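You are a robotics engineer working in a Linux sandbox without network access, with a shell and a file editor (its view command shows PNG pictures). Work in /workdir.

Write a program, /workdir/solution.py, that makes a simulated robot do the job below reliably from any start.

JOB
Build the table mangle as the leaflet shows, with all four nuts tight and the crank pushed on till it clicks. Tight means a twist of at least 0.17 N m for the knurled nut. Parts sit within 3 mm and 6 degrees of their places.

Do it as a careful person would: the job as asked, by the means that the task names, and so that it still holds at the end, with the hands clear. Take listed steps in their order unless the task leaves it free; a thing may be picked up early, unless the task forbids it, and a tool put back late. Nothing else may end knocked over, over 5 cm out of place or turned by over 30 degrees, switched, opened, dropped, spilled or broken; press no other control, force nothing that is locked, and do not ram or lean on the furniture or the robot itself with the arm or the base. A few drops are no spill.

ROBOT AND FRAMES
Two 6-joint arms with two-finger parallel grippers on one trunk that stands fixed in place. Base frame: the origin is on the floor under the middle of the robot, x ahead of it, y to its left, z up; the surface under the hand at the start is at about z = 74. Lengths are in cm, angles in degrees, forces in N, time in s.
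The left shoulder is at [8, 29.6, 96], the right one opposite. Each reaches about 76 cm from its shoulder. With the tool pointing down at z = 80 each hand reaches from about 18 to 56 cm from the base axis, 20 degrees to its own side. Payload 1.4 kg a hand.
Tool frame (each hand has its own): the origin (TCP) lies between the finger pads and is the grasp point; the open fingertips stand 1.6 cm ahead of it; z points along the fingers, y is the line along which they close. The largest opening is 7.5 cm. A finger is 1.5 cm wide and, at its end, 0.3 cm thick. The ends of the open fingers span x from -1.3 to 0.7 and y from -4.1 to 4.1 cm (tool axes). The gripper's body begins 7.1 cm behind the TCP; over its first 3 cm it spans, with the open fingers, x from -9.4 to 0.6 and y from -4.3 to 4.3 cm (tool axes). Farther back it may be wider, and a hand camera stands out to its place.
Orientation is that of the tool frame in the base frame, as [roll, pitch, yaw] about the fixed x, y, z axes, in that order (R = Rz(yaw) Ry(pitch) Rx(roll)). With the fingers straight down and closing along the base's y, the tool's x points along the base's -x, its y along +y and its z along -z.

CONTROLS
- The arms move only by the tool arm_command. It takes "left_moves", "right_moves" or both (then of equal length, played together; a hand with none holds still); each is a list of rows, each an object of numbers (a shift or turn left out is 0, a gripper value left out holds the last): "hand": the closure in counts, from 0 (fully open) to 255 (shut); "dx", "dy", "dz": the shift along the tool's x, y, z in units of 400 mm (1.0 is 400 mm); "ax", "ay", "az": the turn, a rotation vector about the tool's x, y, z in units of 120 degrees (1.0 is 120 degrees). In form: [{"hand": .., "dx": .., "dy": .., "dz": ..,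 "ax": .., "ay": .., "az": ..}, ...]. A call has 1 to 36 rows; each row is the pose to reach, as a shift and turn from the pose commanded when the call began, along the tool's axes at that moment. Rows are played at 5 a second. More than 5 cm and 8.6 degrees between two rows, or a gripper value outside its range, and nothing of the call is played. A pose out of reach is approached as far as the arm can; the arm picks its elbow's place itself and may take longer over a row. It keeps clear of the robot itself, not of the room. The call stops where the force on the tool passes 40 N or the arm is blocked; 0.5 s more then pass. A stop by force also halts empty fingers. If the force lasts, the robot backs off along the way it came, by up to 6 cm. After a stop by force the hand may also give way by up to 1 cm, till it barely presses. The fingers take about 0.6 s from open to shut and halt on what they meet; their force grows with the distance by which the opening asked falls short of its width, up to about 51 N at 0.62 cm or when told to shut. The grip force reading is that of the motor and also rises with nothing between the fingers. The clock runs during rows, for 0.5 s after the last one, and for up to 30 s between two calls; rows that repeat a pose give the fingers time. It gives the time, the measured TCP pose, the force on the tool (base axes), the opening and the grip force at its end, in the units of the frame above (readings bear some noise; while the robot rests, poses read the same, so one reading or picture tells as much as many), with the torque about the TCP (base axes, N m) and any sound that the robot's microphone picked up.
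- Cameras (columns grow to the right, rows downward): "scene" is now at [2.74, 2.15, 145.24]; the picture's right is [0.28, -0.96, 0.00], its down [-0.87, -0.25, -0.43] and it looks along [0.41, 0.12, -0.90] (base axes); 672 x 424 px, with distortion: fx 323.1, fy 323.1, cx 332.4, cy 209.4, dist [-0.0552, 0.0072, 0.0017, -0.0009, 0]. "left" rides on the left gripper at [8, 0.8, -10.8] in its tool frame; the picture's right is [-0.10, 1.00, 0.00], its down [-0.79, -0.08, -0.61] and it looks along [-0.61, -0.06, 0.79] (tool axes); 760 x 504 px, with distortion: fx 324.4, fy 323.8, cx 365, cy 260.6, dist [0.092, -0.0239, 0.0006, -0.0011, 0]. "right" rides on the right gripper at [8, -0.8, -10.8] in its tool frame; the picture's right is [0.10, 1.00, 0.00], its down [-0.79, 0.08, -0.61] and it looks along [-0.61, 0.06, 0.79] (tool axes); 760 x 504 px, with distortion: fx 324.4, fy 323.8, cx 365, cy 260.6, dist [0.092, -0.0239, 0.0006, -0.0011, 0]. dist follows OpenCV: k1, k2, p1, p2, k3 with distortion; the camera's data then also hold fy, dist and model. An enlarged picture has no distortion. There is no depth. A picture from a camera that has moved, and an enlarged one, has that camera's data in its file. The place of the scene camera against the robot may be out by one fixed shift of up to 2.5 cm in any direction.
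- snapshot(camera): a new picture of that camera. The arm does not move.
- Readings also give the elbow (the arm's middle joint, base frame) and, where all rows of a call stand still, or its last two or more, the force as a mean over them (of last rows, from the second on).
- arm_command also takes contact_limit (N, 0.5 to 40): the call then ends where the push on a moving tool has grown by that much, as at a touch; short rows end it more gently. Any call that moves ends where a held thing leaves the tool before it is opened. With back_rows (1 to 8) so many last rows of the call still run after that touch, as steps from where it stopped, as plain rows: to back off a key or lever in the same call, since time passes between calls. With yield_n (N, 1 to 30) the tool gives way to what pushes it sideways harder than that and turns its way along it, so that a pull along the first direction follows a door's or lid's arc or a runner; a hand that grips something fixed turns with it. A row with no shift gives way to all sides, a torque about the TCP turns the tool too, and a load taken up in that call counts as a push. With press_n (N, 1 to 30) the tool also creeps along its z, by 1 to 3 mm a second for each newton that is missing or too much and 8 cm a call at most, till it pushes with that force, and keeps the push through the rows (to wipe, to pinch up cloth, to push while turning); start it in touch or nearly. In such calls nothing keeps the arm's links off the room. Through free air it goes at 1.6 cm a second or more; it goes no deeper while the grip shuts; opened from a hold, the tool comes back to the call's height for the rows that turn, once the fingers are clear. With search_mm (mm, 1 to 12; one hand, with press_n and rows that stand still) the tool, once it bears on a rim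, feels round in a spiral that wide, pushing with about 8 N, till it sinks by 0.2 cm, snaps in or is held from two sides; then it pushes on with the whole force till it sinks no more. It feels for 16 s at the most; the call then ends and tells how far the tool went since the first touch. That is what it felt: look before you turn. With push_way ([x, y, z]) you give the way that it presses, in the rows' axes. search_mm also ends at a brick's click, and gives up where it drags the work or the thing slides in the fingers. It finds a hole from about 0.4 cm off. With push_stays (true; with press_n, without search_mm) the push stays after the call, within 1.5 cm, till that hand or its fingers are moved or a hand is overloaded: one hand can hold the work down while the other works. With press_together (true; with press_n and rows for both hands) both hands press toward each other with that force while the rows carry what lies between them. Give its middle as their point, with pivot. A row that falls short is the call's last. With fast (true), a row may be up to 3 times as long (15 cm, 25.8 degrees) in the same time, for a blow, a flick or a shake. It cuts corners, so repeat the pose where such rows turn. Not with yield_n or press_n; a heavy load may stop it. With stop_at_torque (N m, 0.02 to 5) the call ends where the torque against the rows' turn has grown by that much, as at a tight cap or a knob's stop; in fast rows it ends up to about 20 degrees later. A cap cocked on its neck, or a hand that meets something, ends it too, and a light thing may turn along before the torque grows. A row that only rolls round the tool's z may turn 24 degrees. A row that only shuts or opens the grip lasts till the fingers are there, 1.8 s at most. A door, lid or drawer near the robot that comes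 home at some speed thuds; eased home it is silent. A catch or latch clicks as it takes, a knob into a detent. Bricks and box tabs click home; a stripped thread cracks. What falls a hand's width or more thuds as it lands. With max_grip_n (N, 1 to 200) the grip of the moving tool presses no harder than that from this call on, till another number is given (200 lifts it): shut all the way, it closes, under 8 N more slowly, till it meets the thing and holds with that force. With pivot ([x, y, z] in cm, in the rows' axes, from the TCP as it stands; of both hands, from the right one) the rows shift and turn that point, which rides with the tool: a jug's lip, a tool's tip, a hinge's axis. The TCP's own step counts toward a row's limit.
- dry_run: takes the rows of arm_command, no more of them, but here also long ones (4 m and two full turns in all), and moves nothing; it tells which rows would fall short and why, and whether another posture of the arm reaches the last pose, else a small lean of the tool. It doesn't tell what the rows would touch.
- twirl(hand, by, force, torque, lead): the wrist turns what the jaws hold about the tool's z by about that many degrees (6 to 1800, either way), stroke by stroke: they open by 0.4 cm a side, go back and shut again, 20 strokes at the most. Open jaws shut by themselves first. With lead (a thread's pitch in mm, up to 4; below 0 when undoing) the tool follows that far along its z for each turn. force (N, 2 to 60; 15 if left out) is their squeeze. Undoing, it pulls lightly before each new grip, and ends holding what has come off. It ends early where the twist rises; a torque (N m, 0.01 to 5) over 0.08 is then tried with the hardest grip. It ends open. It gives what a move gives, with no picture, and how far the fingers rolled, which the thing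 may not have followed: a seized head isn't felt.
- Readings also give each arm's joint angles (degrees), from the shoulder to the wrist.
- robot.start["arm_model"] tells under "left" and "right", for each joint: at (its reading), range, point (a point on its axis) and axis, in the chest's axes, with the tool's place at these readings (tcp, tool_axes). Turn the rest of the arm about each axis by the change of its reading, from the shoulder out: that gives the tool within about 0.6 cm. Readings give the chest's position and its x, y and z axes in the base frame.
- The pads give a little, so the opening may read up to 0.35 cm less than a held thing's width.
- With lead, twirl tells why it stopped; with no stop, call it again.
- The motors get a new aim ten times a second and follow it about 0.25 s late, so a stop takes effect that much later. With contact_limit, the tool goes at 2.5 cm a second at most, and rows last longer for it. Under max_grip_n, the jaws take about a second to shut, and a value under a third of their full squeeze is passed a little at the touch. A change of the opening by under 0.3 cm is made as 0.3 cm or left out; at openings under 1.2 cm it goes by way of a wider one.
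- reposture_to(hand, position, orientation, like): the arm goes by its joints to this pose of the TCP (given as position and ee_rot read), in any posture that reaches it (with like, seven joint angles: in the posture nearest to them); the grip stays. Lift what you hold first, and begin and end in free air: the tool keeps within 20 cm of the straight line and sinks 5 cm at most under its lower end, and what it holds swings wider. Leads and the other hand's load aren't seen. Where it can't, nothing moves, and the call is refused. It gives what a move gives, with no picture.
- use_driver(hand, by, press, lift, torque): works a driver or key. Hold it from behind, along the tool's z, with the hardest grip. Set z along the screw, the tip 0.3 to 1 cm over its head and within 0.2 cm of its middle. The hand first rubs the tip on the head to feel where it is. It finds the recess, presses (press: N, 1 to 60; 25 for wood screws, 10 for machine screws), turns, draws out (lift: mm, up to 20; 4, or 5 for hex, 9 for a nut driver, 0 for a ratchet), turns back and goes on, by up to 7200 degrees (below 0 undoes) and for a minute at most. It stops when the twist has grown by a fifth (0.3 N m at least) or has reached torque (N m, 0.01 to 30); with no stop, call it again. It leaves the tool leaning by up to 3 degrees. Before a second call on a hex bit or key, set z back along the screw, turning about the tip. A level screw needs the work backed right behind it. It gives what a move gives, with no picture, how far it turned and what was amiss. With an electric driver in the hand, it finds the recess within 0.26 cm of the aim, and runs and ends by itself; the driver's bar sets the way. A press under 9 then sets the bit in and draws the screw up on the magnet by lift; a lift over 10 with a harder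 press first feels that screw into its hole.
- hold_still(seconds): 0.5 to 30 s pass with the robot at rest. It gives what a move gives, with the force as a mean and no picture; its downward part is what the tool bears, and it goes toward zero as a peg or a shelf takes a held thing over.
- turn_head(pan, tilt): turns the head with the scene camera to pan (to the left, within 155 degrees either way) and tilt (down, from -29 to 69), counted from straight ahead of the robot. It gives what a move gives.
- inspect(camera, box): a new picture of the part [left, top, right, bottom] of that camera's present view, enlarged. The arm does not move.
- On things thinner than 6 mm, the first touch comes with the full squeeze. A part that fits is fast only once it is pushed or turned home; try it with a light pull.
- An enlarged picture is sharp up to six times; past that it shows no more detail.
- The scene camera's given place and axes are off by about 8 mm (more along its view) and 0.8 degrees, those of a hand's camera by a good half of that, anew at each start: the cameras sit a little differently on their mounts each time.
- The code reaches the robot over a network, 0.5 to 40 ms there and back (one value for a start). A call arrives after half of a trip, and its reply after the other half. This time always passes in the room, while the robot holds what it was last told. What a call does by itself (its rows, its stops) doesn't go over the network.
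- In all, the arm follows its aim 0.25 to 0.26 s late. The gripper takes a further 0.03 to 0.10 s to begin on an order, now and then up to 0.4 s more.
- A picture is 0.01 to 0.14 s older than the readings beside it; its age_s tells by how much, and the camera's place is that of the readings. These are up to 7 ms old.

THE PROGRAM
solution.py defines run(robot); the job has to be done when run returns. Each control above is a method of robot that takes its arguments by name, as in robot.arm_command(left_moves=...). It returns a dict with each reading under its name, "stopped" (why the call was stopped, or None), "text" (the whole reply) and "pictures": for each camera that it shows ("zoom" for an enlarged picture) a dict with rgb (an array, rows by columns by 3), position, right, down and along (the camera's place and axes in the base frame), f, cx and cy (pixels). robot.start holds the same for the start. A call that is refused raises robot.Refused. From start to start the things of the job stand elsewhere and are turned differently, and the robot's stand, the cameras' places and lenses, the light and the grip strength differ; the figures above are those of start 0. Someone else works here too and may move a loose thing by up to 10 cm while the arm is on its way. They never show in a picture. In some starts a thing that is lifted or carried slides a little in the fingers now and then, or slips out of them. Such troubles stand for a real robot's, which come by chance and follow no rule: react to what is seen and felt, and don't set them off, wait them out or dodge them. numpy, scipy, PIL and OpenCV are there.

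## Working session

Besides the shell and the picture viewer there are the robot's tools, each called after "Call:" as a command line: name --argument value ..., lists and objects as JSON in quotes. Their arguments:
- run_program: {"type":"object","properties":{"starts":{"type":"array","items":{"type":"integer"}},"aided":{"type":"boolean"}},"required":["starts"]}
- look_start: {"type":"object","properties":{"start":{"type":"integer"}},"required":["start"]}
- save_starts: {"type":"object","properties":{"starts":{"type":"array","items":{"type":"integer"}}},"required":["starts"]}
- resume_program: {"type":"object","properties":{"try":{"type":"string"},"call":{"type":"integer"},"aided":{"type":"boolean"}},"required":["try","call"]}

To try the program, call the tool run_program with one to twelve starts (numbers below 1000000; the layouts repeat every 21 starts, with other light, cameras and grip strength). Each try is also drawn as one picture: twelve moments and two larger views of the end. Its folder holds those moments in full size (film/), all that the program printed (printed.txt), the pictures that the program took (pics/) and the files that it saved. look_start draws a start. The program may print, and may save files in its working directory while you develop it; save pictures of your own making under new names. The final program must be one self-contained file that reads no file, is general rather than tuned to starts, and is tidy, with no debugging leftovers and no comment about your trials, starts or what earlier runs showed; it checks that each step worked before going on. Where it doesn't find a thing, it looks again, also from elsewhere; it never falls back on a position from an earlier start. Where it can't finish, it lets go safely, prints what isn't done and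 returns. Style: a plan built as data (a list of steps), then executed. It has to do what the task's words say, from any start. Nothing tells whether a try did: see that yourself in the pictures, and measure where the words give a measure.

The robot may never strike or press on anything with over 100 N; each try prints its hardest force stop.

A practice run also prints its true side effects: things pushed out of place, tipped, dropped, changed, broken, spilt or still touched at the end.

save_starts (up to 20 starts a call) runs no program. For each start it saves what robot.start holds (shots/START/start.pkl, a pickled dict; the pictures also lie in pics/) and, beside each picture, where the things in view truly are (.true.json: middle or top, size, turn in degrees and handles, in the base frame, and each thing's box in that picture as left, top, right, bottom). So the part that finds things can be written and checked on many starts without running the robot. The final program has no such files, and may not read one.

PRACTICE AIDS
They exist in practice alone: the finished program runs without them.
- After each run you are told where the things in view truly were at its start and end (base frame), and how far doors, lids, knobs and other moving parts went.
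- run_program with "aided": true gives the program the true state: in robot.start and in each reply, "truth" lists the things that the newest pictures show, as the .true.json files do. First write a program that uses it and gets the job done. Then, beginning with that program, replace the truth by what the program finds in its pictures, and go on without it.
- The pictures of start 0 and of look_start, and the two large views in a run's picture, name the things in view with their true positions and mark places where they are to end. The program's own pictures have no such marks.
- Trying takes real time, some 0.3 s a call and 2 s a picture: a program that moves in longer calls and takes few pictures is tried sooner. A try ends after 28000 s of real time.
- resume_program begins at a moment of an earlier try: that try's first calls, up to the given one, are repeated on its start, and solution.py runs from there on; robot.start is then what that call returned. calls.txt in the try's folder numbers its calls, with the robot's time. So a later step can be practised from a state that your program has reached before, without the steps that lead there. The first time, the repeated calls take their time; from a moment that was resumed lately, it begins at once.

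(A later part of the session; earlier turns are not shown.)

```bash
cd /workdir; cmp solution.py bak/c22/final_d.py && echo same; wc solution.py; ls runs | tail -12; for s in 128 87 109 123; do echo "== $s"; tail -n 25 runs/060_start$s/printed.txt; done
```

```text
same
  3501  23614 189393 solution.py
059_start85
059_start88
060_start109
060_start114
060_start123
060_start126
060_start128
060_start164
060_start41
060_start76
060_start78
060_start87
== 128
Trouble in fit: the wooden bearing lies otherwise than it seemed.
Trouble in fit: the wooden bearing is no longer where it was.
Trouble in fit: the wooden bearing is no longer where it was.
Trouble in fit: the wooden bearing is no longer where it was.
Trouble in fit: the wooden bearing is no longer where it was.
Trouble in fit: the wooden bearing is no longer where it was.
Trouble in fit: the wooden bearing is no longer where it was.
Trouble in fit: no wooden bearing is to be seen.
Trouble in fit: the wooden bearing does not sit in its place.
Trouble in fit: the wooden bearing lies otherwise than it seemed.
Trouble in fit: the wooden bearing is no longer where it was.
Trouble in fit: the wooden bearing is no longer where it was.
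Trouble in fit: the wooden bearing is no longer where it was.
Trouble in fit: the wooden bearing lies otherwise than it seemed.
Trouble in fit: the wooden bearing is no longer where it was.
Trouble in fit: the wooden bearing is no longer where it was.
Trouble in fit: the wooden bearing is no longer where it was.
Trouble in fit: the wooden bearing is out of reach.
Trouble in fit: the wooden bearing has been moved.
Trouble in fit: the wooden bearing is no longer where it was.
Trouble in fit: the wooden bearing is no longer where it was.
Trouble in fit: the wooden bearing is no longer where it was.
Trouble in fit: the wooden bearing is no longer where it was.
Trouble in fit: no wooden bearing is to be seen.
Gave up: no wooden bearing is to be seen. Not done: fit (wooden bearing), fit (drive roller), fit (top roller), turn (frame), fit (brass bearing), fit (brass bearing), fit (spring), fit (spring), fit (top rail), fit (knurled nut), tighten (knurled nut), fit (knurled nut), tighten (knurled nut), fit (knurled nut), tighten (knurled nut), fit (knurled nut), tighten (knurled nut), fit (feed board), fit (feed board), fit (crank), click (crank), centre (drive roller), hang (crank).
== 87
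Trouble in fit: the feed board is no longer where it was.
Trouble in fit: no feed board is to be seen.
Trouble in fit: the feed board does not sit in its place.
Trouble in fit: the feed board is out of reach.
Trouble in fit: the feed board is out of reach.
Trouble in fit: the feed board is out of reach.
Trouble in fit: the feed board is out of reach.
Trouble in fit: the feed board is out of reach.
Trouble in fit: the feed board is out of reach.
Trouble in fit: the feed board is out of reach.
Trouble in fit: the feed board is out of reach.
Trouble in fit: the feed board is out of reach.
Trouble in fit: the feed board is out of reach.
Trouble in fit: the feed board is out of reach.
Trouble in fit: the feed board is out of reach.
Trouble in fit: the feed board is out of reach.
Trouble in fit: the feed board is out of reach.
Trouble in fit: the feed board is out of reach.
Trouble in fit: the feed board is out of reach.
Trouble in fit: the feed board is out of reach.
Trouble in fit: the feed board is out of reach.
Trouble in fit: the feed board is out of reach.
Trouble in fit: the feed board is out of reach.
Trouble in fit: the feed board is out of reach.
Gave up: the feed board is out of reach. Not done: fit (feed board), fit (crank), click (crank), centre (drive roller), hang (crank).
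== 109
Trouble in fit: no grip is to be had on the crank.
Trouble in fit: the right arm was stopped: stopped in row 7 (right hand): the held thing left the tool; the commanded pose is now the measured one.
Trouble in fit: the crank is no longer where it was.
Trouble in fit: the crank is no longer where it was.
Trouble in fit: the crank is out of reach.
Trouble in fit: the crank is no longer where it was.
Trouble in fit: the crank is out of reach.
Trouble in fit: the crank is out of reach.
Trouble in fit: the crank is no longer where it was.
Trouble in fit: the crank is no longer where it was.
Trouble in fit: the crank is out of reach.
Trouble in fit: the crank is out of reach.
Trouble in fit: the crank is no longer where it was.
Trouble in fit: the crank is out of reach.
Trouble in fit: the crank is no longer where it was.
Trouble in fit: the crank is no longer where it was.
Trouble in fit: the crank is out of reach.
Trouble in fit: the crank is out of reach.
Trouble in fit: the crank is no longer where it was.
Trouble in fit: no crank is to be seen.
Trouble in fit: the crank does not sit in its place.
Trouble in fit: the crank is out of reach.
Trouble in fit: the crank is out of reach.
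Trouble in fit: the crank is no longer where it was.
Gave up: the crank is no longer where it was. Not done: fit (crank), click (crank), centre (drive roller), hang (crank).
== 123
Trouble in fit: the spring is no longer where it was.
Trouble in fit: the frame is not where it was.
Trouble in fit: the left arm was stopped: stopped in row 3 (left hand): the force on the tool passed its limit at 47 N (the readings are from after the stop); the commanded pose is now the measured one.
Trouble in fit: the frame is not where it was.
Trouble in fit: the frame is not where it was.
Trouble in fit: the frame is not where it was.
Trouble in fit: the left arm was stopped: stopped in row 5 (left hand): the force on the tool passed its limit at 62 N (the readings are from after the stop); the commanded pose is now the measured one.
Trouble in fit: the frame is not where it was.
Trouble in fit: the left arm was stopped: stopped in row 6 (left hand): the force on the tool passed its limit at 60 N (the readings are from after the stop); the commanded pose is now the measured one.
Trouble in fit: the frame is not where it was.
Trouble in fit: the frame is not where it was.
Trouble in fit: the frame is not where it was.
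Trouble in fit: the left arm was stopped: stopped in row 7 (left hand): the force on the tool passed its limit at 43 N (the readings are from after the stop); the commanded pose is now the measured one.
Trouble in fit: the frame is not where it was.
Trouble in fit: the frame is not where it was.
Trouble in fit: the frame is not where it was.
Trouble in fit: the left arm was stopped: stopped in row 8 (left hand): the force on the tool passed its limit at 48 N (the readings are from after the stop); the commanded pose is now the measured one.
Trouble in fit: the frame is not where it was.
Trouble in fit: the frame is not where it was.
Trouble in fit: the left arm was stopped: stopped in row 19 (left hand): the force on the tool passed its limit at 60 N (the readings are from after the stop); the commanded pose is now the measured one.
Trouble in fit: the frame is not where it was.
Trouble in fit: the left arm was stopped: stopped in row 7 (left hand): the force on the tool passed its limit at 50 N (the readings are from after the stop); the commanded pose is now the measured one.
Trouble in fit: the frame is not where it was.
Trouble in fit: the left arm was stopped: stopped in row 4 (left hand): the arm was blocked (hand on something outside); the commanded pose is now the measured one.
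Gave up: the left arm was stopped: stopped in row 4 (left hand): the arm was blocked (hand on something outside); the commanded pose is now the measured one. Not done: fit (spring), fit (top rail), fit (knurled nut), tighten (knurled nut), fit (knurled nut), tighten (knurled nut), fit (knurled nut), tighten (knurled nut), fit (knurled nut), tighten (knurled nut), fit (feed board), fit (feed board), fit (crank), click (crank), centre (drive roller), hang (crank).
```

```bash
cd /workdir; ls runs/060_start123 runs/060_start123/film | head -40; ls runs/060_start123/pics | wc -l; wc -l runs/060_start*/calls.txt; head -20 runs/060_start123/printed.txt
```

```text
runs/060_start123:
calls.txt
film
film.png
pics
printed.txt
solution.py

runs/060_start123/film:
00_0s.png
01_71s.png
02_110s.png
03_185s.png
04_311s.png
05_495s.png
06_690s.png
07_958s.png
08_1092s.png
09_1199s.png
10_1265s.png
11_1355s.png
786
  1948 runs/060_start109/calls.txt
  1863 runs/060_start114/calls.txt
   871 runs/060_start123/calls.txt
  1811 runs/060_start126/calls.txt
  1085 runs/060_start128/calls.txt
  1590 runs/060_start164/calls.txt
  1884 runs/060_start41/calls.txt
  1398 runs/060_start76/calls.txt
  1537 runs/060_start78/calls.txt
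  1318 runs/060_start87/calls.txt
 15305 total
Trouble in fit: the spring is no longer where it was.
Trouble in fit: the frame is not where it was.
Trouble in fit: the left arm was stopped: stopped in row 3 (left hand): the force on the tool passed its limit at 47 N (the readings are from after the stop); the commanded pose is now the measured one.
Trouble in fit: the frame is not where it was.
Trouble in fit: the frame is not where it was.
Trouble in fit: the frame is not where it was.
Trouble in fit: the left arm was stopped: stopped in row 5 (left hand): the force on the tool passed its limit at 62 N (the readings are from after the stop); the commanded pose is now the measured one.
Trouble in fit: the frame is not where it was.
Trouble in fit: the left arm was stopped: stopped in row 6 (left hand): the force on the tool passed its limit at 60 N (the readings are from after the stop); the commanded pose is now the measured one.
Trouble in fit: the frame is not where it was.
Trouble in fit: the frame is not where it was.
Trouble in fit: the frame is not where it was.
Trouble in fit: the left arm was stopped: stopped in row 7 (left hand): the force on the tool passed its limit at 43 N (the readings are from after the stop); the commanded pose is now the measured one.
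Trouble in fit: the frame is not where it was.
Trouble in fit: the frame is not where it was.
Trouble in fit: the frame is not where it was.
Trouble in fit: the left arm was stopped: stopped in row 8 (left hand): the force on the tool passed its limit at 48 N (the readings are from after the stop); the commanded pose is now the measured one.
Trouble in fit: the frame is not where it was.
Trouble in fit: the frame is not where it was.
Trouble in fit: the left arm was stopped: stopped in row 19 (left hand): the force on the tool passed its limit at 60 N (the readings are from after the stop); the commanded pose is now the measured one.
```

View /workdir/runs/060_start123/film.png

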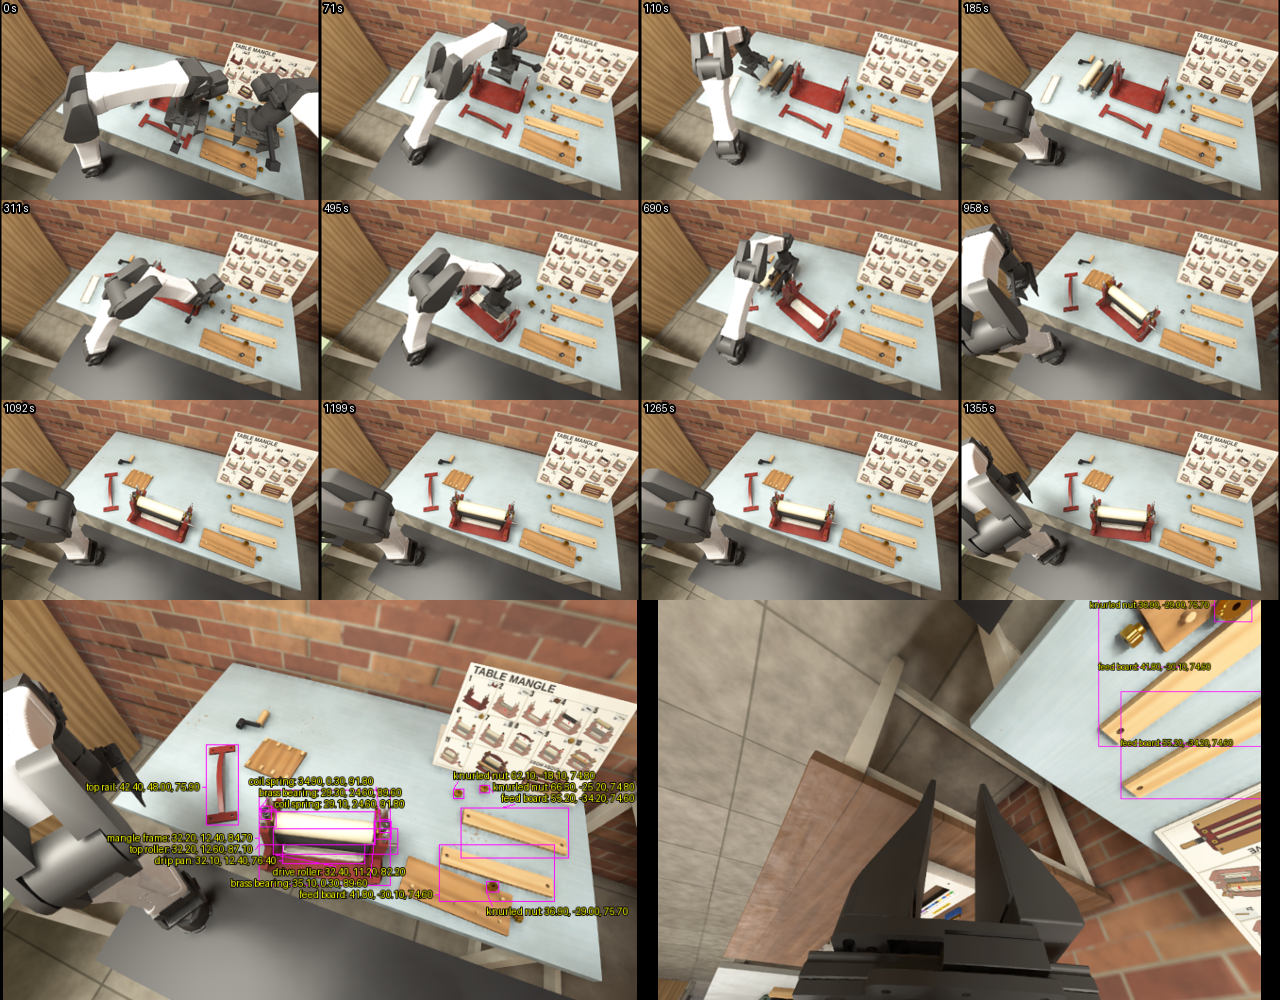

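```bash
cd /workdir; grep -n "stopped\|force" runs/060_start123/calls.txt | head -20; sed -n 680,790p runs/060_start123/calls.txt | cut -c1-200
```

```text
680 1111.7 s hold_still
681 1111.7 s inspect
682 1111.8 s inspect
683 1111.8 s inspect
684 1117.4 s arm_command
685 1120.2 s arm_command
686 1121.2 s hold_still
687 1121.2 s snapshot
688 1121.2 s inspect
689 1121.3 s inspect
690 1121.3 s inspect
691 1121.3 s inspect
692 1121.3 s inspect
693 1121.4 s inspect
694 1121.4 s inspect
695 1121.4 s inspect
696 1121.5 s inspect
697 1132.3 s arm_command
698 1133.9 s arm_command
699 1136.9 s arm_command
700 1137.9 s hold_still
701 1138.0 s inspect
702 1138.0 s inspect
703 1138.0 s inspect
704 1143.5 s arm_command
705 1145.8 s arm_command
706 1146.8 s hold_still
707 1146.8 s snapshot
708 1146.8 s inspect
709 1146.9 s inspect
710 1146.9 s inspect
711 1146.9 s inspect
712 1147.0 s inspect
713 1147.0 s inspect
714 1147.0 s inspect
715 1147.0 s inspect
716 1147.1 s inspect
717 1157.5 s arm_command
718 1159.8 s arm_command
719 1160.8 s hold_still
720 1160.9 s inspect
721 1165.5 s arm_command
722 1167.8 s arm_command
723 1168.8 s hold_still
724 1168.8 s snapshot
725 1168.8 s inspect
726 1168.9 s inspect
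727 1168.9 s inspect
728 1168.9 s inspect
729 1169.0 s inspect
730 1169.0 s inspect
731 1169.0 s inspect
732 1169.0 s inspect
733 1169.1 s inspect
734 1179.4 s arm_command
735 1182.5 s arm_command
736 1183.5 s hold_still
737 1183.5 s inspect
738 1186.0 s arm_command
739 1188.6 s arm_command
740 1189.6 s hold_still
741 1189.6 s inspect
742 1189.7 s inspect
743 1189.7 s inspect
744 1195.1 s arm_command
745 1197.7 s arm_command
746 1198.7 s hold_still
747 1198.7 s snapshot
748 1198.7 s inspect
749 1198.8 s inspect
750 1198.8 s inspect
751 1198.8 s inspect
752 1198.8 s inspect
753 1198.9 s inspect
754 1198.9 s inspect
755 1198.9 s inspect
756 1198.9 s inspect
757 1209.4 s arm_command
758 1211.5 s arm_command
759 1212.5 s hold_still
760 1212.5 s inspect
761 1217.1 s arm_command
762 1219.2 s arm_command
763 1220.2 s hold_still
764 1220.2 s snapshot
765 1220.3 s inspect
766 1220.3 s inspect
767 1220.3 s inspect
768 1220.3 s inspect
769 1220.4 s inspect
770 1220.4 s inspect
771 1220.4 s inspect
772 1220.5 s inspect
773 1220.5 s inspect
774 1230.3 s arm_command
775 1232.1 s arm_command
776 1233.1 s hold_still
777 1233.1 s inspect
778 1237.6 s arm_command
779 1239.3 s arm_command
780 1240.4 s hold_still
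781 1240.4 s snapshot
782 1240.4 s inspect
783 1240.4 s inspect
784 1240.5 s inspect
785 1240.5 s inspect
786 1240.5 s inspect
787 1240.5 s inspect
788 1240.6 s inspect
789 1240.6 s inspect
790 1240.6 s inspect
```

```bash
cd /workdir; grep -n "the frame is not where it was" solution.py; grep -n "^def \|^class \|^    def " solution.py | sed -n 150,330p
```

```text
2752:            raise Astray('the frame is not where it was')
3012:            raise Astray('the frame is not where it was')
3133:            raise Astray('the frame is not where it was')
3283:            raise Astray('the frame is not where it was')
1267:    def open(self, opening):
1270:    def close(self):
1273:    def look(self, points=None, spare=1., area=None):
1285:    def find_mount(self):
1313:def closure_for(opening):
1317:def picture_box(camera, Y, spare):
1331:def fit_errors(arms, sightings):
1339:    def correction(x):
1342:    def misfits(x):
1371:def level(T):
1376:def on_table(place):
1380:def raised(T, height):
1384:def slid_toward(view, shape, T, point, firmness):
1390:def best_fit(views, shape, starts, hold, tolerance, cover=(), keep=6, fine=0.06, anchor=None):
1403:def edge_support(views, shape, T, cover, chosen):
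1413:def ends_mistaken(views, T, cover):
1420:def slid_lengthwise(views, shape, T, cover):
1422:    def support(x):
1432:def stitch(wide, pictures, f=880.):
1457:def table_grid(step, lo=(-25, -75), hi=(105, 115)):
1462:def lookup(image, uv):
1467:class Scan:
1470:    def __init__(self, view, region, tint=None):
1488:    def hide(self, shape, T, grow=2):
1491:    def hide_all(self, cover):
1495:    def scale(self, point):
1499:    def paint(self, name):
1508:    def keep_to(self, outline):
1515:    def ridges(self, pixels):
1528:    def table(self):
1544:    def candidates(self, kind, spots, tolerance, count, tip):
1583:    def agreement(self, kind, T, tolerance):
1600:    def best(self, kind, spots, tolerance, count, tip=np.eye(4), height=0.1, tilt=0.5):
1611:    def blobs(self, paint):
1625:def true_level(view, things):
1639:def inset(outline, points):
1647:def seat_misread(view, T):
1659:def collar_misread(view, T):
1670:def bore_shows(view, T):
1680:def likeness(kind, A, B):
1694:class Stock:
1697:    def __init__(self):
1702:    def of_kind(self, *kinds):
1705:    def missing(self, kinds=PARTS):
1709:    def frame(self):
1713:    def assembly(self):
1716:    def set_frame(self, T):
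1722:    def carry(self, T):
1728:    def in_frame(self, thing):
1732:    def believable(self, thing):
1739:    def clashes(self, thing):
1744:    def cover(self, thing):
1749:    def ground(self, points):
1760:    def screen(self, scan, *without):
1768:    def find_large(self, scan, kind, height=0.1):
1792:    def landings(self, kind, spot, n=12000):
1808:    def find_fallen(self, scan, kind, spot):
1821:    def sunk(self, thing):
1827:    def identify(self, scan, paint, point, spread, count=3):
1843:    def find_small(self, scan, enlarge=None):
1867:def rectangle_round(*points):
1871:class Lookout(Stock):
1874:    def __init__(self, robot):
1882:    def relief(self, *without, trunk=True, coming=()):
1888:    def carry(self, T):
1893:    def park(self, arm, swing=115):
1899:    def go(self, arm, T, opening=None, relief=None):
1906:    def scene_view(self, points=None, spare=2., shade=3.):
1919:    def scan(self, view, point, tint, *without, detail=22.):
1927:    def map_table(self):
1962:    def take_in(self, scan, enlarge, farthest):
1971:    def survey(self):
1988:    def refind_frame(self):
1998:    def take_stock(self, kinds):
2004:    def viewpoints(self, arm, points, near, far, margin=3., n=4000):
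2029:    def visit(self, points, near, far, arms=None):
2043:    def look_at(self, thing):
2047:    def sweep(self, kinds, near=None, looks=10):
2070:    def sight(self, arm, thing, spread):
2088:    def calibrate(self, arm, count):
2116:def lean_of(T):
2121:def off_table(T):
2129:def over(T, height):
2137:def least_score(kind):
2142:def widest_excess(kind):
2147:def between_pads(in_hand, grip):
2152:class Station:
2157:    def __init__(self, kind, T, arms, relief, motions=None, spare=None, cost=0.):
2176:    def check(self, k):
2196:    def taking(self):
2200:def cheapest(stations, extra=0.):
2212:def cheapest_legs(start, stops, goals):
2242:class Shop(Lookout):
2245:    def pictured(self, arm, thing, spare):
2248:    def refine(self, thing, views, spread):
2257:    def lose(self, thing, arm=None):
2267:    def miss(self, thing, arm):
2273:    def rival(self, scan, thing):
2281:    def confirm(self, arm, thing):
2323:    def check_grip(self, arm):
2331:    def spare_for(self, thing):
2335:    def take(self, arm, thing, grip, width):
2365:    def hold_of(self, arm, slide, swing):
2369:    def see_held(self, arm, views, slide):
2388:    def put(self, arm, T):
2406:    def put_down(self, arm):
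2415:    def free_poses(self, thing, keep_off=(), count=420):
2433:    def legs_for(self, things, goals):
2446:    def bring(self, things, goals):
2484:def dragged(middle, facing, hold, step):
2491:def drag_force(lever, step):
2498:def plane_points(spots):
2502:def frame_pose(middle, facing):
2506:def discomfort(middle, facing):
2517:def suits_crank(middle, facing):
2524:def frame_grip_table(side):
2535:def frame_grips_at(middle, facing, hold):
2545:def roomy_grips(relief, middle, facing):
2554:def fingertip_poses(points, directions, rng):
2564:class Drag:
2567:    def __init__(self, middle, facing, hold, way, count):
2574:class Mover(Shop):
2579:    def side_view(self, *things):
2594:    def see_frame(self, views, spread, side=(), arm=None, without=None):
2639:    def chart(self, things, margin):
2650:    def frame_ways(self, banned, fixed, thrift):
2705:    def grip_for(self, drag):
2717:    def drag_frame(self, drag, arm, g):
2750:    def follow_frame(self, arm, spread):
2755:    def detours(self, thing):
2767:    def nudge_ways(self, thing):
2782:    def hook_for(self, thing, slide, n=40000):
2815:    def nudge(self, thing):
2842:    def make_room(self, thing):
2855:    def taking_cost(self, thing, T, relief):
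2862:    def fetch(self, things, goals):
2876:    def shut_in(self, things, coming):
2881:    def clear_away(self, thing, keep_off, coming=()):
2890:    def place_frame(self):
2918:class Step:
2924:    def __init__(self, action, kind, place, entry, way=UP, releases=(0.,), spare=1., path=(), turns=(np.eye(4),),
2929:    def home(self, place):
2935:    def seats(self, place):
2950:    def misfit(self, place):
2993:def step_for(kind):
3000:class Fitter(Mover):
3003:    def gauge(self, arm, first):
3021:    def on_way(self, arm, step, place, length):
3025:    def length_out(self, arm, step, place):
3028:    def approach(self, arm, step, place):
3036:    def align(self, arm, step, place, release):
3058:    def lower(self, arm, step, place, release):
3073:    def is_in(self, arm, step, place, release):
3077:    def is_canted(self, arm, step):
3081:    def check_room(self, arm, step, place, release):
3088:    def insert(self, arm, step, place, release):
3107:    def try_pin(self, arm, step):
3117:    def try_stud(self, arm, step, place):
3124:    def see_fitted(self, arm, thing, step):
3147:    def assign(self, thing, place):
3150:    def verify(self, arm, thing, step):
3173:    def poke_for(self, spot, way, relief, n=12000):
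3189:    def poke(self, spot, way, most, depth=2.):
3210:    def adjust(self, measure, leeway, most):
3221:    def crank_cost(self):
3234:    def set_up(self, step):
3246:    def turn(self, step):
3251:    def click(self, step):
3260:    def crank_swing(self):
3272:    def hang(self, step):
3276:    def end_float(self):
3294:    def centre(self, step):
3298:    def stations(self, step, relief):
3315:    def find(self, kind, place=None):
3329:    def fit(self, step):
3349:    def fitted(self, step):
3354:    def fitted_before(self, step):
3360:    def stroke_angles(self, arm, step, place, relief):
3370:    def see_nut(self, arm, nut, step, length, careful=False):
3395:    def try_twist(self, arm, poses):
3406:    def tighten(self, step):
```

```bash
cd /workdir; sed -n 2242,2482p solution.py
```

```text
class Shop(Lookout):
    """Takes things up and puts them down."""

    def pictured(self, arm, thing, spare):
        return arm.look(apply(thing.T, thing.shape.corners), spare)

    def refine(self, thing, views, spread):
        """Brings the pose of a thing that lies still up to date."""
        steps = line_of(-spread, spread, min(0.7, spread / 2))
        hold = stiffness((spread, spread, 0.2), (1.2, 1.2, 8 * spread + 1), pose(thing.T[:3, :3].T, thing.shape.centre))
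        starts = [shift(a, b) @ thing.T for a in steps for b in steps] if spread > 0.3 else [thing.T]
        score, T, _ = best_fit(views, thing.shape, starts, hold, np.clip(spread / 3, 0.1, 0.35), self.cover(thing), 4, 0.04, thing.T)
        thing.T = slid_toward(views[0], thing.shape, T, thing.centre, 1 + 5 * spread) if thing.kind is SPRING else T
        return score

    def lose(self, thing, arm=None):
        """Strikes a thing off the map, and looks for it from where an arm stands."""
        self.things.remove(thing)
        self.seen &= np.linalg.norm((self.grid - thing.centre)[..., :2], axis=-1) > 14 + thing.shape.radius
        self.last_place, self.dropped = thing.centre, thing.kind.small and self.in_frame(thing)
        if arm and thing.kind.small:
            arm.open(FULL_OPENING)
            self.take_in(self.scan(arm.look(), self.ground(thing.centre), arm.tint, detail=13),
                         lambda point: self.scan(arm.look(point[None], 3.5), point, arm.tint), 35)

    def miss(self, thing, arm):
        """Gives up a thing that a close picture does not show where the map has it."""
        self.ghosts.append(thing)
        self.lose(thing, arm)
        raise Trouble(f'the {thing.kind.name} is no longer where it was')

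    def rival(self, scan, thing):
        """The small part that a scan shows best near a thing, or None."""
        found = self.identify(scan, thing.kind.paint, thing.centre, 1., 4)
        for point in scan.blobs(thing.kind.paint):
            if 0.8 < np.linalg.norm((point - thing.centre)[:2]) < 3.5 and not (found and found.score > 0.5):
                found = max(found, self.identify(scan, thing.kind.paint, point, 1., 4), key=lambda t: t.score if t else 0)
        return found

    def confirm(self, arm, thing):
        """Looks closely at a loose thing, and returns how well its edges show. Raises Trouble if it does not lie as the map had it."""
        kind, before = thing.kind, thing.T
        view = self.pictured(arm, thing, 2.5)
        scan = self.scan(view, thing.centre, arm.tint, thing, detail=28 if kind.small else 18)
        edges = self.refine(thing, [view], 0.8 if kind.small else 1.)
        if edges < 0.4 and not kind.small:
            near, thing.T = (edges, thing.T), before
            edges, thing.T = max(near, (self.refine(thing, [view], 3.5) - 0.05, thing.T), key=lambda fit: fit[0])
        thing.score, shown = edges, 1.
        if kind in LONG:
            thing.T = thing.T @ shift(slid_lengthwise([arm.look()], thing.shape, thing.T, self.cover(thing)))
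        if not self.in_frame(thing):
            thing.score, shown = scan.agreement(kind, thing.T, 0.04 if kind.small else 0.07)
            thing.score = max(thing.score, edges - 0.12) if kind in (SPRING, CRANK) else thing.score
            found = self.rival(scan, thing) if kind.small and shown > 0.5 else None
            if found and found.kind is NUT and collar_misread(view, found.T):
                found.score -= 0.15
            if found and found.score > max(0.25, thing.score + 0.03):
                if kind is WOOD and found.T[:3, 2] @ before[:3, 2] < -0.5:
                    found.T = WOOD.turned_over(found.T)
                T = found.kind.nearest(found.T, before)
                if found.kind is not kind or gap(T, before)[1] > 14:
                    self.things[self.things.index(thing)] = found
                    raise Trouble(f'the {kind.name} lies otherwise than it seemed')
                thing.score, thing.T = found.score, T
                self.refine(thing, [view], 0.2)
        if shown < 0.2:
            thing.T = before
        elif thing.score < least_score(kind):
            thing.T = before
            self.miss(thing, arm)
        elif likeness(kind, thing.T, before) > (2 if kind.small else 2.5):
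            raise Trouble(f'the {kind.name} has been moved')
        elif shown > 0.8 and (kind is WOOD and seat_misread(view, thing.T) or kind is NUT and collar_misread(view, thing.T)):
            thing.T = kind.turned_over(thing.T)
            raise Trouble(f'the {kind.name} lies the other way round')
        elif kind is DRIVE_ROLLER and ends_mistaken([view], thing.T, self.cover(thing)):
            thing.T = thing.T @ turn_z(180)
            raise Trouble('the drive roller points the other way')
        return edges

    def check_grip(self, arm):
        """Raises Trouble if the held thing has left the fingers."""
        if arm['width'] < arm.width - 0.6:
            thing, arm.held = arm.held, None
            thing.T = arm.T @ arm.in_hand
            self.lose(thing, arm)
            raise Trouble(f'the {thing.kind.name} has slipped out of the fingers')

    def spare_for(self, thing):
        """How much wider than a loose thing the fingers open; beside a board on the frame there is little room."""
        return 0.8 if thing.kind is BOARD and self.in_frame(thing) else thing.kind.spare

    def take(self, arm, thing, grip, width):
        """Grips a thing after looking at it again, and lifts it."""
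        kind, opening = thing.kind, width + self.spare_for(thing)
        arm.shunned.append(thing.T @ grip)
        self.go(arm, over(thing.T @ grip, 6), opening)
        least = np.clip(self.confirm(arm, thing) / 2, 0.16, least_score(kind))
        arm.reach(over(thing.T @ grip, 2.2))
        before, view = thing.T, self.pictured(arm, thing, 0.8)
        if len(in_sight(view, thing.shape, thing.T)[0]) > 40 and self.refine(thing, [view], 0.15) < least:
            thing.T = before
            if self.refine(thing, [view], 0.7) < least_score(kind) + 0.1:
                thing.T = before
                arm.withdraw(over(arm.aim, 4))
                self.miss(thing, arm)
            arm.reach(over(thing.T @ grip, 2.2))
        if not arm.feel(thing.T @ grip) or gap(arm.T, thing.T @ grip)[0] > 0.6:
            arm.commanded = arm.measured
            arm.withdraw(over(arm.aim, 6))
            raise Trouble(f'the fingers met something on their way round the {kind.name}')
        arm.close()
        if not -0.5 < arm['width'] - width < widest_excess(kind):
            arm.open(opening)
            arm.withdraw(over(arm.aim, 6))
            raise Trouble(f'the fingers did not close on the {kind.name}')
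        arm.shunned.pop()
        arm.held, arm.grip, arm.width, arm.in_hand = thing, grip, arm['width'], between_pads(inv(arm.T) @ thing.T, grip)
        arm.destination = arm.T
        arm.withdraw(over(arm.aim, 4))
        self.check_grip(arm)

    def hold_of(self, arm, slide, swing):
        """What is known of a held thing's pose: the pads fix it but for a slide and a swing between them."""
        return stiffness((slide, 0.04, slide), (0.6, swing, 0.6), inv(arm.in_hand))

    def see_held(self, arm, views, slide):
        """Measures how a thing lies in the fingers. Returns whether it was made out."""
        thing, T = arm.held, views[0].tool
        steps = np.arange(-1, 2) if slide > 0.2 else [0]
        swings = np.arange(-2, 3) * 6 * slide if slide > (0.6 if thing.kind is SPRING else 0.2) else [0]
        swings = np.arange(-48, 49, 12) if thing.kind is NUT and slide > 1 else swings
        in_hand = between_pads(arm.in_hand, arm.grip) if slide > 0.2 else arm.in_hand
        starts = [T @ shift(a * slide, 0, b * slide) @ turn_y(c) @ in_hand for a in steps for b in steps for c in swings]
        hold = self.hold_of(arm, slide, 0.3 if thing.kind is SPRING else 20 * slide)
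        score, U, _ = best_fit(views, thing.shape, starts, hold, max(0.06, slide / 3), self.cover(thing), 5, 0.035, T @ in_hand)
        if score < (0.45 if slide < 0.2 else 0.38 if slide < 1 else 0.25) + 0.12 * (thing.kind is NUT):
            return False
        if thing.kind.small and thing.shape.distance(apply(inv(U) @ T, BETWEEN_PADS)).min() > 0.3:
            return False
        if thing.kind is SPRING:
            U = slid_toward(views[0], thing.shape, U, apply(T @ arm.in_hand, thing.shape.centre), 2.5)
        thing.T, arm.in_hand = U, inv(T) @ U
        return True

    def put(self, arm, T):
        """Sets the held thing down at a pose on the table."""
        thing = arm.held
        for height in (4, 0):
            goals = [off_table(U)[0] for U in (T @ inv(arm.in_hand), *between(T @ inv(arm.in_hand), T @ arm.grip, 9., 5.))]
            goals = [raised(U, height + TABLE + 0.03 - apply(U @ arm.in_hand, thing.shape.corners)[:, 2].min()) for U in goals]
            goal = next((U for U in goals if arm.joints(U)[1] > 1), goals[-1])
            if height:
                self.go(arm, goal)
                self.check_grip(arm)
                thing.T = arm.T @ arm.in_hand
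                views = [self.pictured(arm, thing, 2.)]
                any(self.see_held(arm, views, slide) for slide in (0.4, 1.2))
        arm.feel(goal)
        thing.T, arm.held = T, None
        arm.open(arm.width + thing.kind.spare)
        arm.withdraw(over(arm.aim, 6))

    def put_down(self, arm):
        """Sets the held thing down on the nearest bare spot that suits the grip."""
        thing, relief = arm.held, self.relief()
        thing.T = arm.T @ arm.in_hand
        others = np.full((2, 1, len(thing.kind.grips)), np.inf)
        others[self.arms.index(arm), :, np.argmin(np.abs(thing.kind.grips - arm.grip).sum((1, 2)))] = 0
        stop, _, turn, _ = cheapest([Station(thing.kind, T, self.arms, relief, cost=c) for c, T in self.free_poses(thing)], others)
        self.put(arm, stop.T @ thing.kind.turns[turn])

    def free_poses(self, thing, keep_off=(), count=420):
        """Poses in which a thing could be set down on bare table within reach, each with a cost."""
        kind, relief = thing.kind, Relief([(t.shape, t.T) for t in self.things if t is not thing] + list(keep_off))
        spots = self.grid[inset(self.outline, self.grid) > 3][::2]
        left, right = (np.interp(np.linalg.norm((spots - foot(side))[:, :2], axis=-1), (19, 25, 45, 56), (0, 1, 1, 0))
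                       for side in SIDES)
        spots, ease = spots[left + right > 0], (left + right + 6 * left * right)[left + right > 0]
        lying = [turn_z(yaw) @ rest for rest in kind.stands for yaw in kind.yaws(rest, 30)]
        poses = []
        for R in lying:
            points = spots[:, None] + apply(R, kind.skin[::1 + len(kind.skin) // 90]) * (1, 1, 0)
            room = sum((relief.under(points, margin) < TABLE + 0.05).all(1) for margin in (1.4, 3., 5.))
            weight = ease * room ** 2 * (inset(self.outline, points).min(1) > 1.5)
            for k in np.argsort(self.rng.exponential(size=len(spots)) / (weight + 1e-9))[:min(60, count // len(lying))]:
                if weight[k]:
                    poses.append((0.4 * (3 - room[k]) + np.linalg.norm(spots[k] - thing.centre) / 80, shift(*spots[k]) @ R))
        return poses

    def legs_for(self, things, goals):
        """The thing that is best got to one of some stations, and its carries."""
        starts = [Station(t.kind, t.T, self.arms, self.relief(t), spare=self.spare_for(t)) for t in things]
        ways = [cheapest_legs(start, [], goals) for start in starts]
        for k, (thing, start) in enumerate(zip(things, starts)):
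            if min(cost for _, cost in ways) > REGRIP_COST + 1 and np.isfinite(start.taking()).any():
                stops = [Station(thing.kind, T, self.arms, start.relief, cost=c) for c, T in self.free_poses(thing)]
                ways[k] = cheapest_legs(start, stops, goals)
        k = int(np.argmin([cost for _, cost in ways]))
        if ways[k][0] is None:
            raise NoGrip(f'no grip is to be had on the {things[0].kind.name}')
        return things[k], starts[k], *ways[k]

    def bring(self, things, goals):
        """Gets one of some things into a hand with a grip that suits one of some stations, regripping if need be.

        Returns the arm, the station and the pose that the thing is to have there."""
        kind = things[0].kind
        for _ in range(7):
            thing, start, legs, _ = self.legs_for(things, goals)
            k, g, _, end = legs[0]
            arm, grip, width = self.arms[k], kind.grips[g], kind.widths[g]
            thing.T = thing.T @ kind.turns[np.argmin(start.taking()[k, :, g])]
            T = end.T @ kind.turns[np.argmin(end.costs[k, :, g])]
            self.take(arm, thing, grip, width)
            arm.destination = T @ grip
            if len(legs) == 1:
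                return arm, end, T
            self.put(arm, T)
            things = [thing]
        raise Trouble(f'the {kind.name} does not come to lie as it should')


# ---------------------------------------------------------------- moving things over the table

GYRATION, FRAME_FRICTION, RUN_UP, DETOUR, PRESS_DEPTH, PRESS_FORCE = 13., 21., 6., 45, 0.45, 6.
FINGERTIP = np.array([0.25, 0, 1.47])
STRIDES = 2 * np.exp(1j * np.radians(np.arange(0, 360, 15)))
LANE, BERTH = Shape([box(-16.5, 16.5, -10.5, 10.5, 0, 8)]), Shape([box(-9, 9, -6.2, 6.2, 0, 8)])
FOOTPRINT = np.vstack([line_of(a, b, 1.6)[1:] for loop in [rounded(14.95, 7.43, 2)[::3]] for a, b in zip(loop, np.roll(loop, 1, 0))] +
                      [[(x, y) for x in (-13.3, -11.7, 11.7, 13.3) for y in (-9.4, 9.4)]]) @ (1, 1j)
HOLDS = np.array([x + 1j * y for x in (CHEEK, -CHEEK) for y in (2.4, -2.4, BOARD_PEG, -BOARD_PEG)])
HOLD_OF_GRIP = np.abs((FRAME.grips[:, :2, 3] @ (1, 1j))[:, None] - HOLDS).argmin(1)
BIT_OF_GRIP = [np.sum(HOLD_OF_GRIP[:g] == hold) for g, hold in enumerate(HOLD_OF_GRIP)]
BACK_OF_HAND = np.array([[-7.5, 0, -9.5], [7.5, 0, -11.8], [-4.4, 0, -14], [-4.4, 0, -21]])
SHUT_IN_COST = 3.5
CROSS = [(0, 0), (1, 0), (-1, 0), (0, 1), (0, -1)]
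PLAYS = {RAIL: (0.06, 0.06, 0.04), BOARD: (0.06, 0.06, 0.04), DRIVE_ROLLER: (0.4, 0.06, 0.06), TOP_ROLLER: (0.4, 0.06, 0.06)}
MOVABLE = {RAIL: 1.5, PAN: 2.5, BOARD: 3., CRANK: 4., WOOD: 1., BRASS: 1., SPRING: 1., NUT: 1.}
```

```bash
cd /workdir; sed -n 2574,2640p solution.py; sed -n 2745,2915p solution.py
```

```text
class Mover(Shop):
    """Drags the frame, and whatever else is out of reach, to where the hands can work."""

    friction = FRAME_FRICTION

    def side_view(self, *things):
        """Pictures (one or none) of the frame and some things from the scene camera, its pose fitted to the frame."""
        frame = self.frame
        view = self.scene_view(np.vstack([apply(t.T, t.shape.corners) for t in (frame, *things)]), 1.5, 0.)
        score, known = 0., self.frame_in_scene
        if np.less(gap(known, frame.T), (1.5, 3)).all():
            score, T, _ = best_fit([view], frame.shape, [known], stiffness(0.5, 0.6), 0.1, self.cover(frame), fine=0.05)
        if score < 0.45:
            starts = [on_table(level(frame.T)) @ shift(a, b) for a in (-0.7, 0, 0.7) for b in (-0.7, 0, 0.7)]
            score, T, _ = best_fit([view], frame.shape, starts, stiffness(0.8, 1.), 0.3, self.cover(frame), 3, 0.05)
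        if score < 0.3:
            return []
        self.frame_in_scene, view.T = T, frame.T @ inv(T) @ view.T
        return [view]

    def see_frame(self, views, spread, side=(), arm=None, without=None):
        """Brings the frame's pose up to date as a hand's camera sees it. Returns how well the pictures bear it out.

        The large parts on the frame count as well, and so do the arm's fingers and their load, which a side view shows."""
        frame, bundle, centre = self.frame, Bundle(), shift(*self.frame.shape.centre)
        hold = stiffness((spread, spread, 0.1 + spread / 3), (0.2 + spread, 0.2 + spread, 0.2 + 2 * spread), centre)
        anchor = shift(*frame.centre[:2], TABLE) @ turn_z(level(frame.T)[2]) if spread > 0.2 else frame.T
        body = bundle.add(0, anchor, hold, frame.shape, self.cover(frame))
        bundle.places[body] = frame.T
        for thing in self.things:
            if thing.place is not None and thing.kind in PLAYS and thing is not without:
                bundle.add(body, thing.place, stiffness(PLAYS[thing.kind], 0.25), thing.shape, self.cover(thing))
        for view in views:
            bundle.carry(view, 0)
        for view in side:
            bundle.carry(view, bundle.add(body, np.eye(4), stiffness(0.15, 0.3, centre)))
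        if arm:
            things = [(t.shape, t.T, 0.05) for t in self.things if t in self.assembly or t is arm.held]
            fingers_body = bundle.add(0, views[0].tool, stiffness(0.08, 0.3), hand(arm.opening)[0], things, side)
            if arm.held:
                slide = 0.06 if arm.held.kind is SPRING else 0.25
                held = bundle.add(fingers_body, between_pads(arm.in_hand, arm.grip), self.hold_of(arm, slide, 20 * slide), arm.held.shape, self.cover(arm.held))
                bundle.places[held] = arm.in_hand
        bundle.watch(160)
        first, sights, fits = bundle.places, bundle.sights, []
        for reach in (spread, 3 * spread):
            bundle.sights = sights
            for start in [anchor @ shift(a * reach, b * reach) for a, b in CROSS] if reach > 0.2 else [frame.T]:
                bundle.arrange(first[:body] + [start] + first[body + 1:])
                bundle.fit(np.geomspace(max(0.2, 1.5 * reach), 0.12, 3))
                fits.append((bundle.merit(0.04), bundle.places))
            bundle.arrange(max(fits, key=lambda f: f[0])[1])
            bundle.watch(500)
            bundle.fit((0.1, 0.07))
            T, of_frame = bundle.pose(body), [body in (k, tie[0]) for k, tie in enumerate(bundle.ties)]
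            score = bundle.share(0.04, [s for s in bundle.sights if of_frame[s[0]] == (s[2] in views)])
            if score > 0.45:
                break
        if score > 0.25:
            self.set_frame(T)
            if arm and arm.held:
                arm.held.T = bundle.pose(held)
                arm.in_hand = inv(views[0].tool) @ arm.held.T
        return score

    def chart(self, things, margin):
        """For each cell of the table, as bits, which of some things lie within a margin; the last bit is for all else."""
        arm.withdraw(arm.aim @ shift(z=-RUN_UP))
        arm.settle()
        self.follow_frame(arm, 1.5)
        return gap(frame.T @ grip, drag.poses[-1] @ grip)[0] < 0.6 * gap(*drag.poses[[0, -1]] @ grip)[0]

    def follow_frame(self, arm, spread):
        if self.see_frame([arm.look()], spread) < 0.3:
            raise Astray('the frame is not where it was')
        self.set_frame(on_table(level(self.frame.T)) if spread > 1 else self.frame.T)

    def detours(self, thing):
        """For the shifts of a thing on a grid of centimetres, the length of the way on to where it lies free and handy."""
        slides = table_grid(1., (-DETOUR, -DETOUR), (DETOUR + 1, DETOUR + 1)) - (0, 0, TABLE)
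        moved = slides[:, :, None] + apply(thing.T, thing.kind.skin[::1 + len(thing.kind.skin) // 100])
        passable, roomy = ((self.relief(thing, trunk=trunk).under(moved, margin) < moved[..., 2] + 0.3).all(-1)
                           for trunk, margin in ((False, 0.4), (True, 2.5)))
        distance = np.min([np.linalg.norm((slides + thing.centre - foot(side))[..., :2], axis=-1) for side in SIDES], 0)
        lengths = np.where(roomy & (inset(self.outline, moved).min(-1) > 2), 6 * np.maximum(0, np.abs(distance - 37) - 5), 300.)
        for _ in range(2 * DETOUR):
            lengths = np.where(passable, np.minimum(lengths, cv2.erode(lengths, disc(1)) + 1), 300.)
        return lengths

    def nudge_ways(self, thing):
        """Free straight slides of a thing, those first after which it is best to be gripped."""
        around, points, ways = self.relief(thing), apply(thing.T, thing.kind.skin), []
        detours, others = self.detours(thing), self.relief(thing, trunk=False)
        for direction in section(circle(1, n=24), 2, 0):
            for length in range(1, 15):
                moved = points + length * direction
                if (others.under(moved, min(0.7, 0.1 * length)) > moved[:, 2] + 0.3).any() or inset(self.outline, moved).min() < min(0, length - 6):
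                    break
                if length in (4, 8, 14):
                    cost = self.taking_cost(thing, shift(*length * direction) @ thing.T, around)
                    detour = detours[tuple(np.round(DETOUR + length * direction[:2]).astype(int))]
                    ways.append((cost + min(detour, 20) / 4 if np.isfinite(cost) else 14 + detour / 4, length * direction))
        return [way for _, way in sorted(ways, key=lambda w: w[0])]

    def hook_for(self, thing, slide, n=40000):
        """The cost, the arm and the tool's pose with which the shut fingertips best slide a thing some way.

        They get behind it, or else they press on it."""
        u, options, direction = self.rng.uniform, [], unit(slide)
        alone, around = Relief([(thing.shape, thing.T)], False), self.relief(thing)
        across, rim, ends = np.cross(UP, direction), apply(thing.T, thing.kind.skin), hand(0)[1][hand(0)[1][:, 2] > -3]

        def overlap(points):
            return (alone.under(points, 0.1) - points[..., 2]).clip(0)

        tips = rim[self.rng.integers(len(rim), size=n)] - direction * u(0, 4.5, (n, 1))
        tips[:, 2] = around.under(tips, 0.6) + u(0.35, 1.4, n)
        for arm in self.arms:
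            lean = np.radians(u(0, 68, n))
            swing = np.radians(heading(thing.centre - foot(arm.side))) + u(-1, 1, n) * np.interp(lean, (0.4, 0.9), (np.pi, 0.4))
            T = fingertip_poses(tips, np.c_[np.sin(lean) * np.cos(swing), np.sin(lean) * np.sin(swing), -np.cos(lean)], self.rng)
            T = T[arm.joints(T)[1] > 2][:3000]
            depth = overlap(apply(T, ends)).max(1, initial=0)
            T[:, 2, 3] += (depth - PRESS_DEPTH).clip(0)
            q, room = arm.joints(np.array([raised(T, 0.3 + PRESS_DEPTH), raised(T, 3), *(shift(*slide * share) @ T for share in (0, 0.5, 1.2))]))
            ok = np.nonzero(room.min(0) > 1.8)[0]
            ok = ok[arm.free(q[0, ok], self.relief(), 0, 0.1, shy=False)]
            ok = ok[arm.free(q[2:, ok], around, 0, 0.1, shy=False).all(0)]
            T, pressing, points = T[ok], depth[ok] > 0, apply(T[ok], ends)
            stray = np.where(pressing, 0.35, 0.6)[:, None, None]
            bites = np.array([overlap(points + (5 * stray - 1) * direction + side * stray * across) for side in (-1, 1)])
            offset = np.abs(((points - rim.mean(0)) @ across * bites).sum((0, 2))) / (bites.sum((0, 2)) + 1e-9)
            cost = (5 * offset / thing.shape.radius + 0.5 / (bites.max(2).min(0) + 1e-9) + 2 * (1 + T[:, 2, 2]) + pressing +
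                    0.1 * np.maximum(0, 10 - room[:, ok].min(0)) + 2 * arm.shuns(T))
            options += [(c, arm, U, p) for c, U, p in zip(cost, T, pressing) if c < 9]
        return min(options, key=lambda o: o[0], default=(np.inf, None, None, False))

    def nudge(self, thing):
        """Slides a thing that cannot be gripped to a better place with the shut fingertips."""
        options = []
        for rank, slide in enumerate(self.nudge_ways(thing)):
            cost, arm, T, pressing = self.hook_for(thing, slide)
            options += [(cost + 0.2 * rank, arm, T, pressing, slide)] if arm else []
            if len(options) == 5:
                break
        if not options:
            return self.make_room(thing)
        _, arm, T, pressing, slide = min(options, key=lambda o: o[0])
        hook = inv(thing.T) @ T
        arm.shunned.append(T)
        self.go(arm, raised(T, 3), 0.)
        self.confirm(arm, thing)
        T = pose(T, apply(thing.T, hook[:3, 3]))
        T = next(U for U in (shift(*unit(slide) * k) @ T for k in np.arange(0, 3, 0.1)) if arm.joints(raised(U, 2))[1] > 1)
        arm.sag = np.zeros(6)
        arm.reach(raised(T, 1.5))
        if arm.feel(T) and not pressing:
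            arm.feel(shift(*slide * 1.15) @ raised(T, 0.1 - min(0.7, apply(T, FINGERTIP)[2] - self.ground(T[:3, 3])[2] - 0.35)), limit=25.)
        elif pressing:
            any(arm.push(shift(*slide * share) @ T, -PRESS_FORCE * UP) for share in np.linspace(0, 1.15, 4))
        thing.T, arm.commanded = shift(*(arm.T - T)[:2, 3] * 0.85) @ thing.T, arm.measured
        arm.withdraw(raised(arm.T, 5))
        self.lose(thing, arm)

    def make_room(self, thing):
        """Sets aside a loose thing that keeps the hands from another. If there is none, the other is looked for afresh."""
        gaps = {t: t.shape.distance(apply(inv(t.T) @ thing.T, thing.kind.skin)).min()
                for t in self.of_kind(*MOVABLE) if t is not thing and t.place is None}
        for other in sorted(gaps, key=gaps.get):
            if gaps[other] < 2.5 or gaps[other] < 15 and np.isfinite(self.taking_cost(thing, thing.T, self.relief(thing, other))):
                if np.isfinite(self.taking_cost(other, other.T, self.relief(other))):
                    return self.clear_away(other, [(BERTH, on_table(level(thing.T)) @ turn) for turn in (STRAIGHT, ACROSS)])
        if thing.kind.small or not self.in_frame(thing):
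            self.ghosts.append(thing)
            self.lose(thing)
        raise NoGrip(f'the {thing.kind.name} is out of reach')

    def taking_cost(self, thing, T, relief):
        """What the best grip on a thing would cost if it lay at some pose."""
        station = Station(thing.kind, T, self.arms, relief, spare=self.spare_for(thing))
        for k in range(len(self.arms)):
            station.check(k)
        return station.taking().min()

    def fetch(self, things, goals):
        """Like bring, but a thing is nudged if no hand can take it, or if time and again no way leads on from its grips."""
        for thing in self.of_kind(*MOVABLE):
            thing.T = raised(thing.T, max(0, TABLE - apply(thing.T, thing.shape.corners)[:, 2].min()))
        try:
            return self.bring(things, goals)
        except NoGrip:
            for thing in things:
                thing.refusals += 1
            stuck = [t for t in things if t in self.things and (t.refusals > 3 or np.isinf(self.taking_cost(t, t.T, self.relief(t))))]
            if stuck:
                self.nudge(stuck[self.rng.integers(len(stuck))])
            raise

    def shut_in(self, things, coming):
        """Those of some things that will be much harder to take once some shapes stand on the table."""
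        later = {t: self.taking_cost(t, t.T, self.relief(t, *self.assembly, coming=coming)) for t in things}
        return [t for t in things if later[t] > SHUT_IN_COST and later[t] > self.taking_cost(t, t.T, self.relief(t)) + SHUT_IN_COST]

    def clear_away(self, thing, keep_off, coming=()):
        """Sets a thing down somewhere off some shapes, where it can be taken again when others have come."""
        relief = self.relief(thing, coming=coming)
        stops = [Station(thing.kind, T, self.arms, relief, cost=c) for c, T in self.free_poses(thing, keep_off)]
        if not stops:
            raise NoGrip(f'there is no room to set the {thing.kind.name} aside')
        arm, _, T = self.fetch([thing], stops)
        self.put(arm, T)

    def place_frame(self):
        """Clears the way and drags the frame till it stands where the arms can work on it."""
        banned, fixed, count, thrift = [], [], np.inf, 0.3
        for _ in range(40):
            if len(self.things) < count:
                self.take_stock(PARTS)
            count = len(self.things)
            drags, things = self.frame_ways(banned, fixed, thrift)
            if not drags:
                return
            drag, choice, goal = drags[0], self.grip_for(drags[0]), drags[-1].poses[-1]
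            mangle = [(FRAME.shape, goal), (RAIL.shape, raised(goal, SPACER_TOP))]
            things = things or self.shut_in([t for t in self.of_kind(*MOVABLE) if t not in fixed + self.assembly], mangle)
            if things:
                thing = min(things, key=lambda t: t.shape.radius)
                try:
                    self.clear_away(thing, [(LANE, T) for drag in drags for T in drag.poses[::-2]], mangle)
                except NoGrip:
                    fixed.append(thing)
            elif choice and self.drag_frame(drag, *choice):
                banned, thrift = [], thrift + 0.15
            else:
                thrift += 0.5 * bool(choice)
                banned.append((drag.hold, drag.way if sum(hold == drag.hold for hold, _ in banned) < 2 else slice(None)))
```

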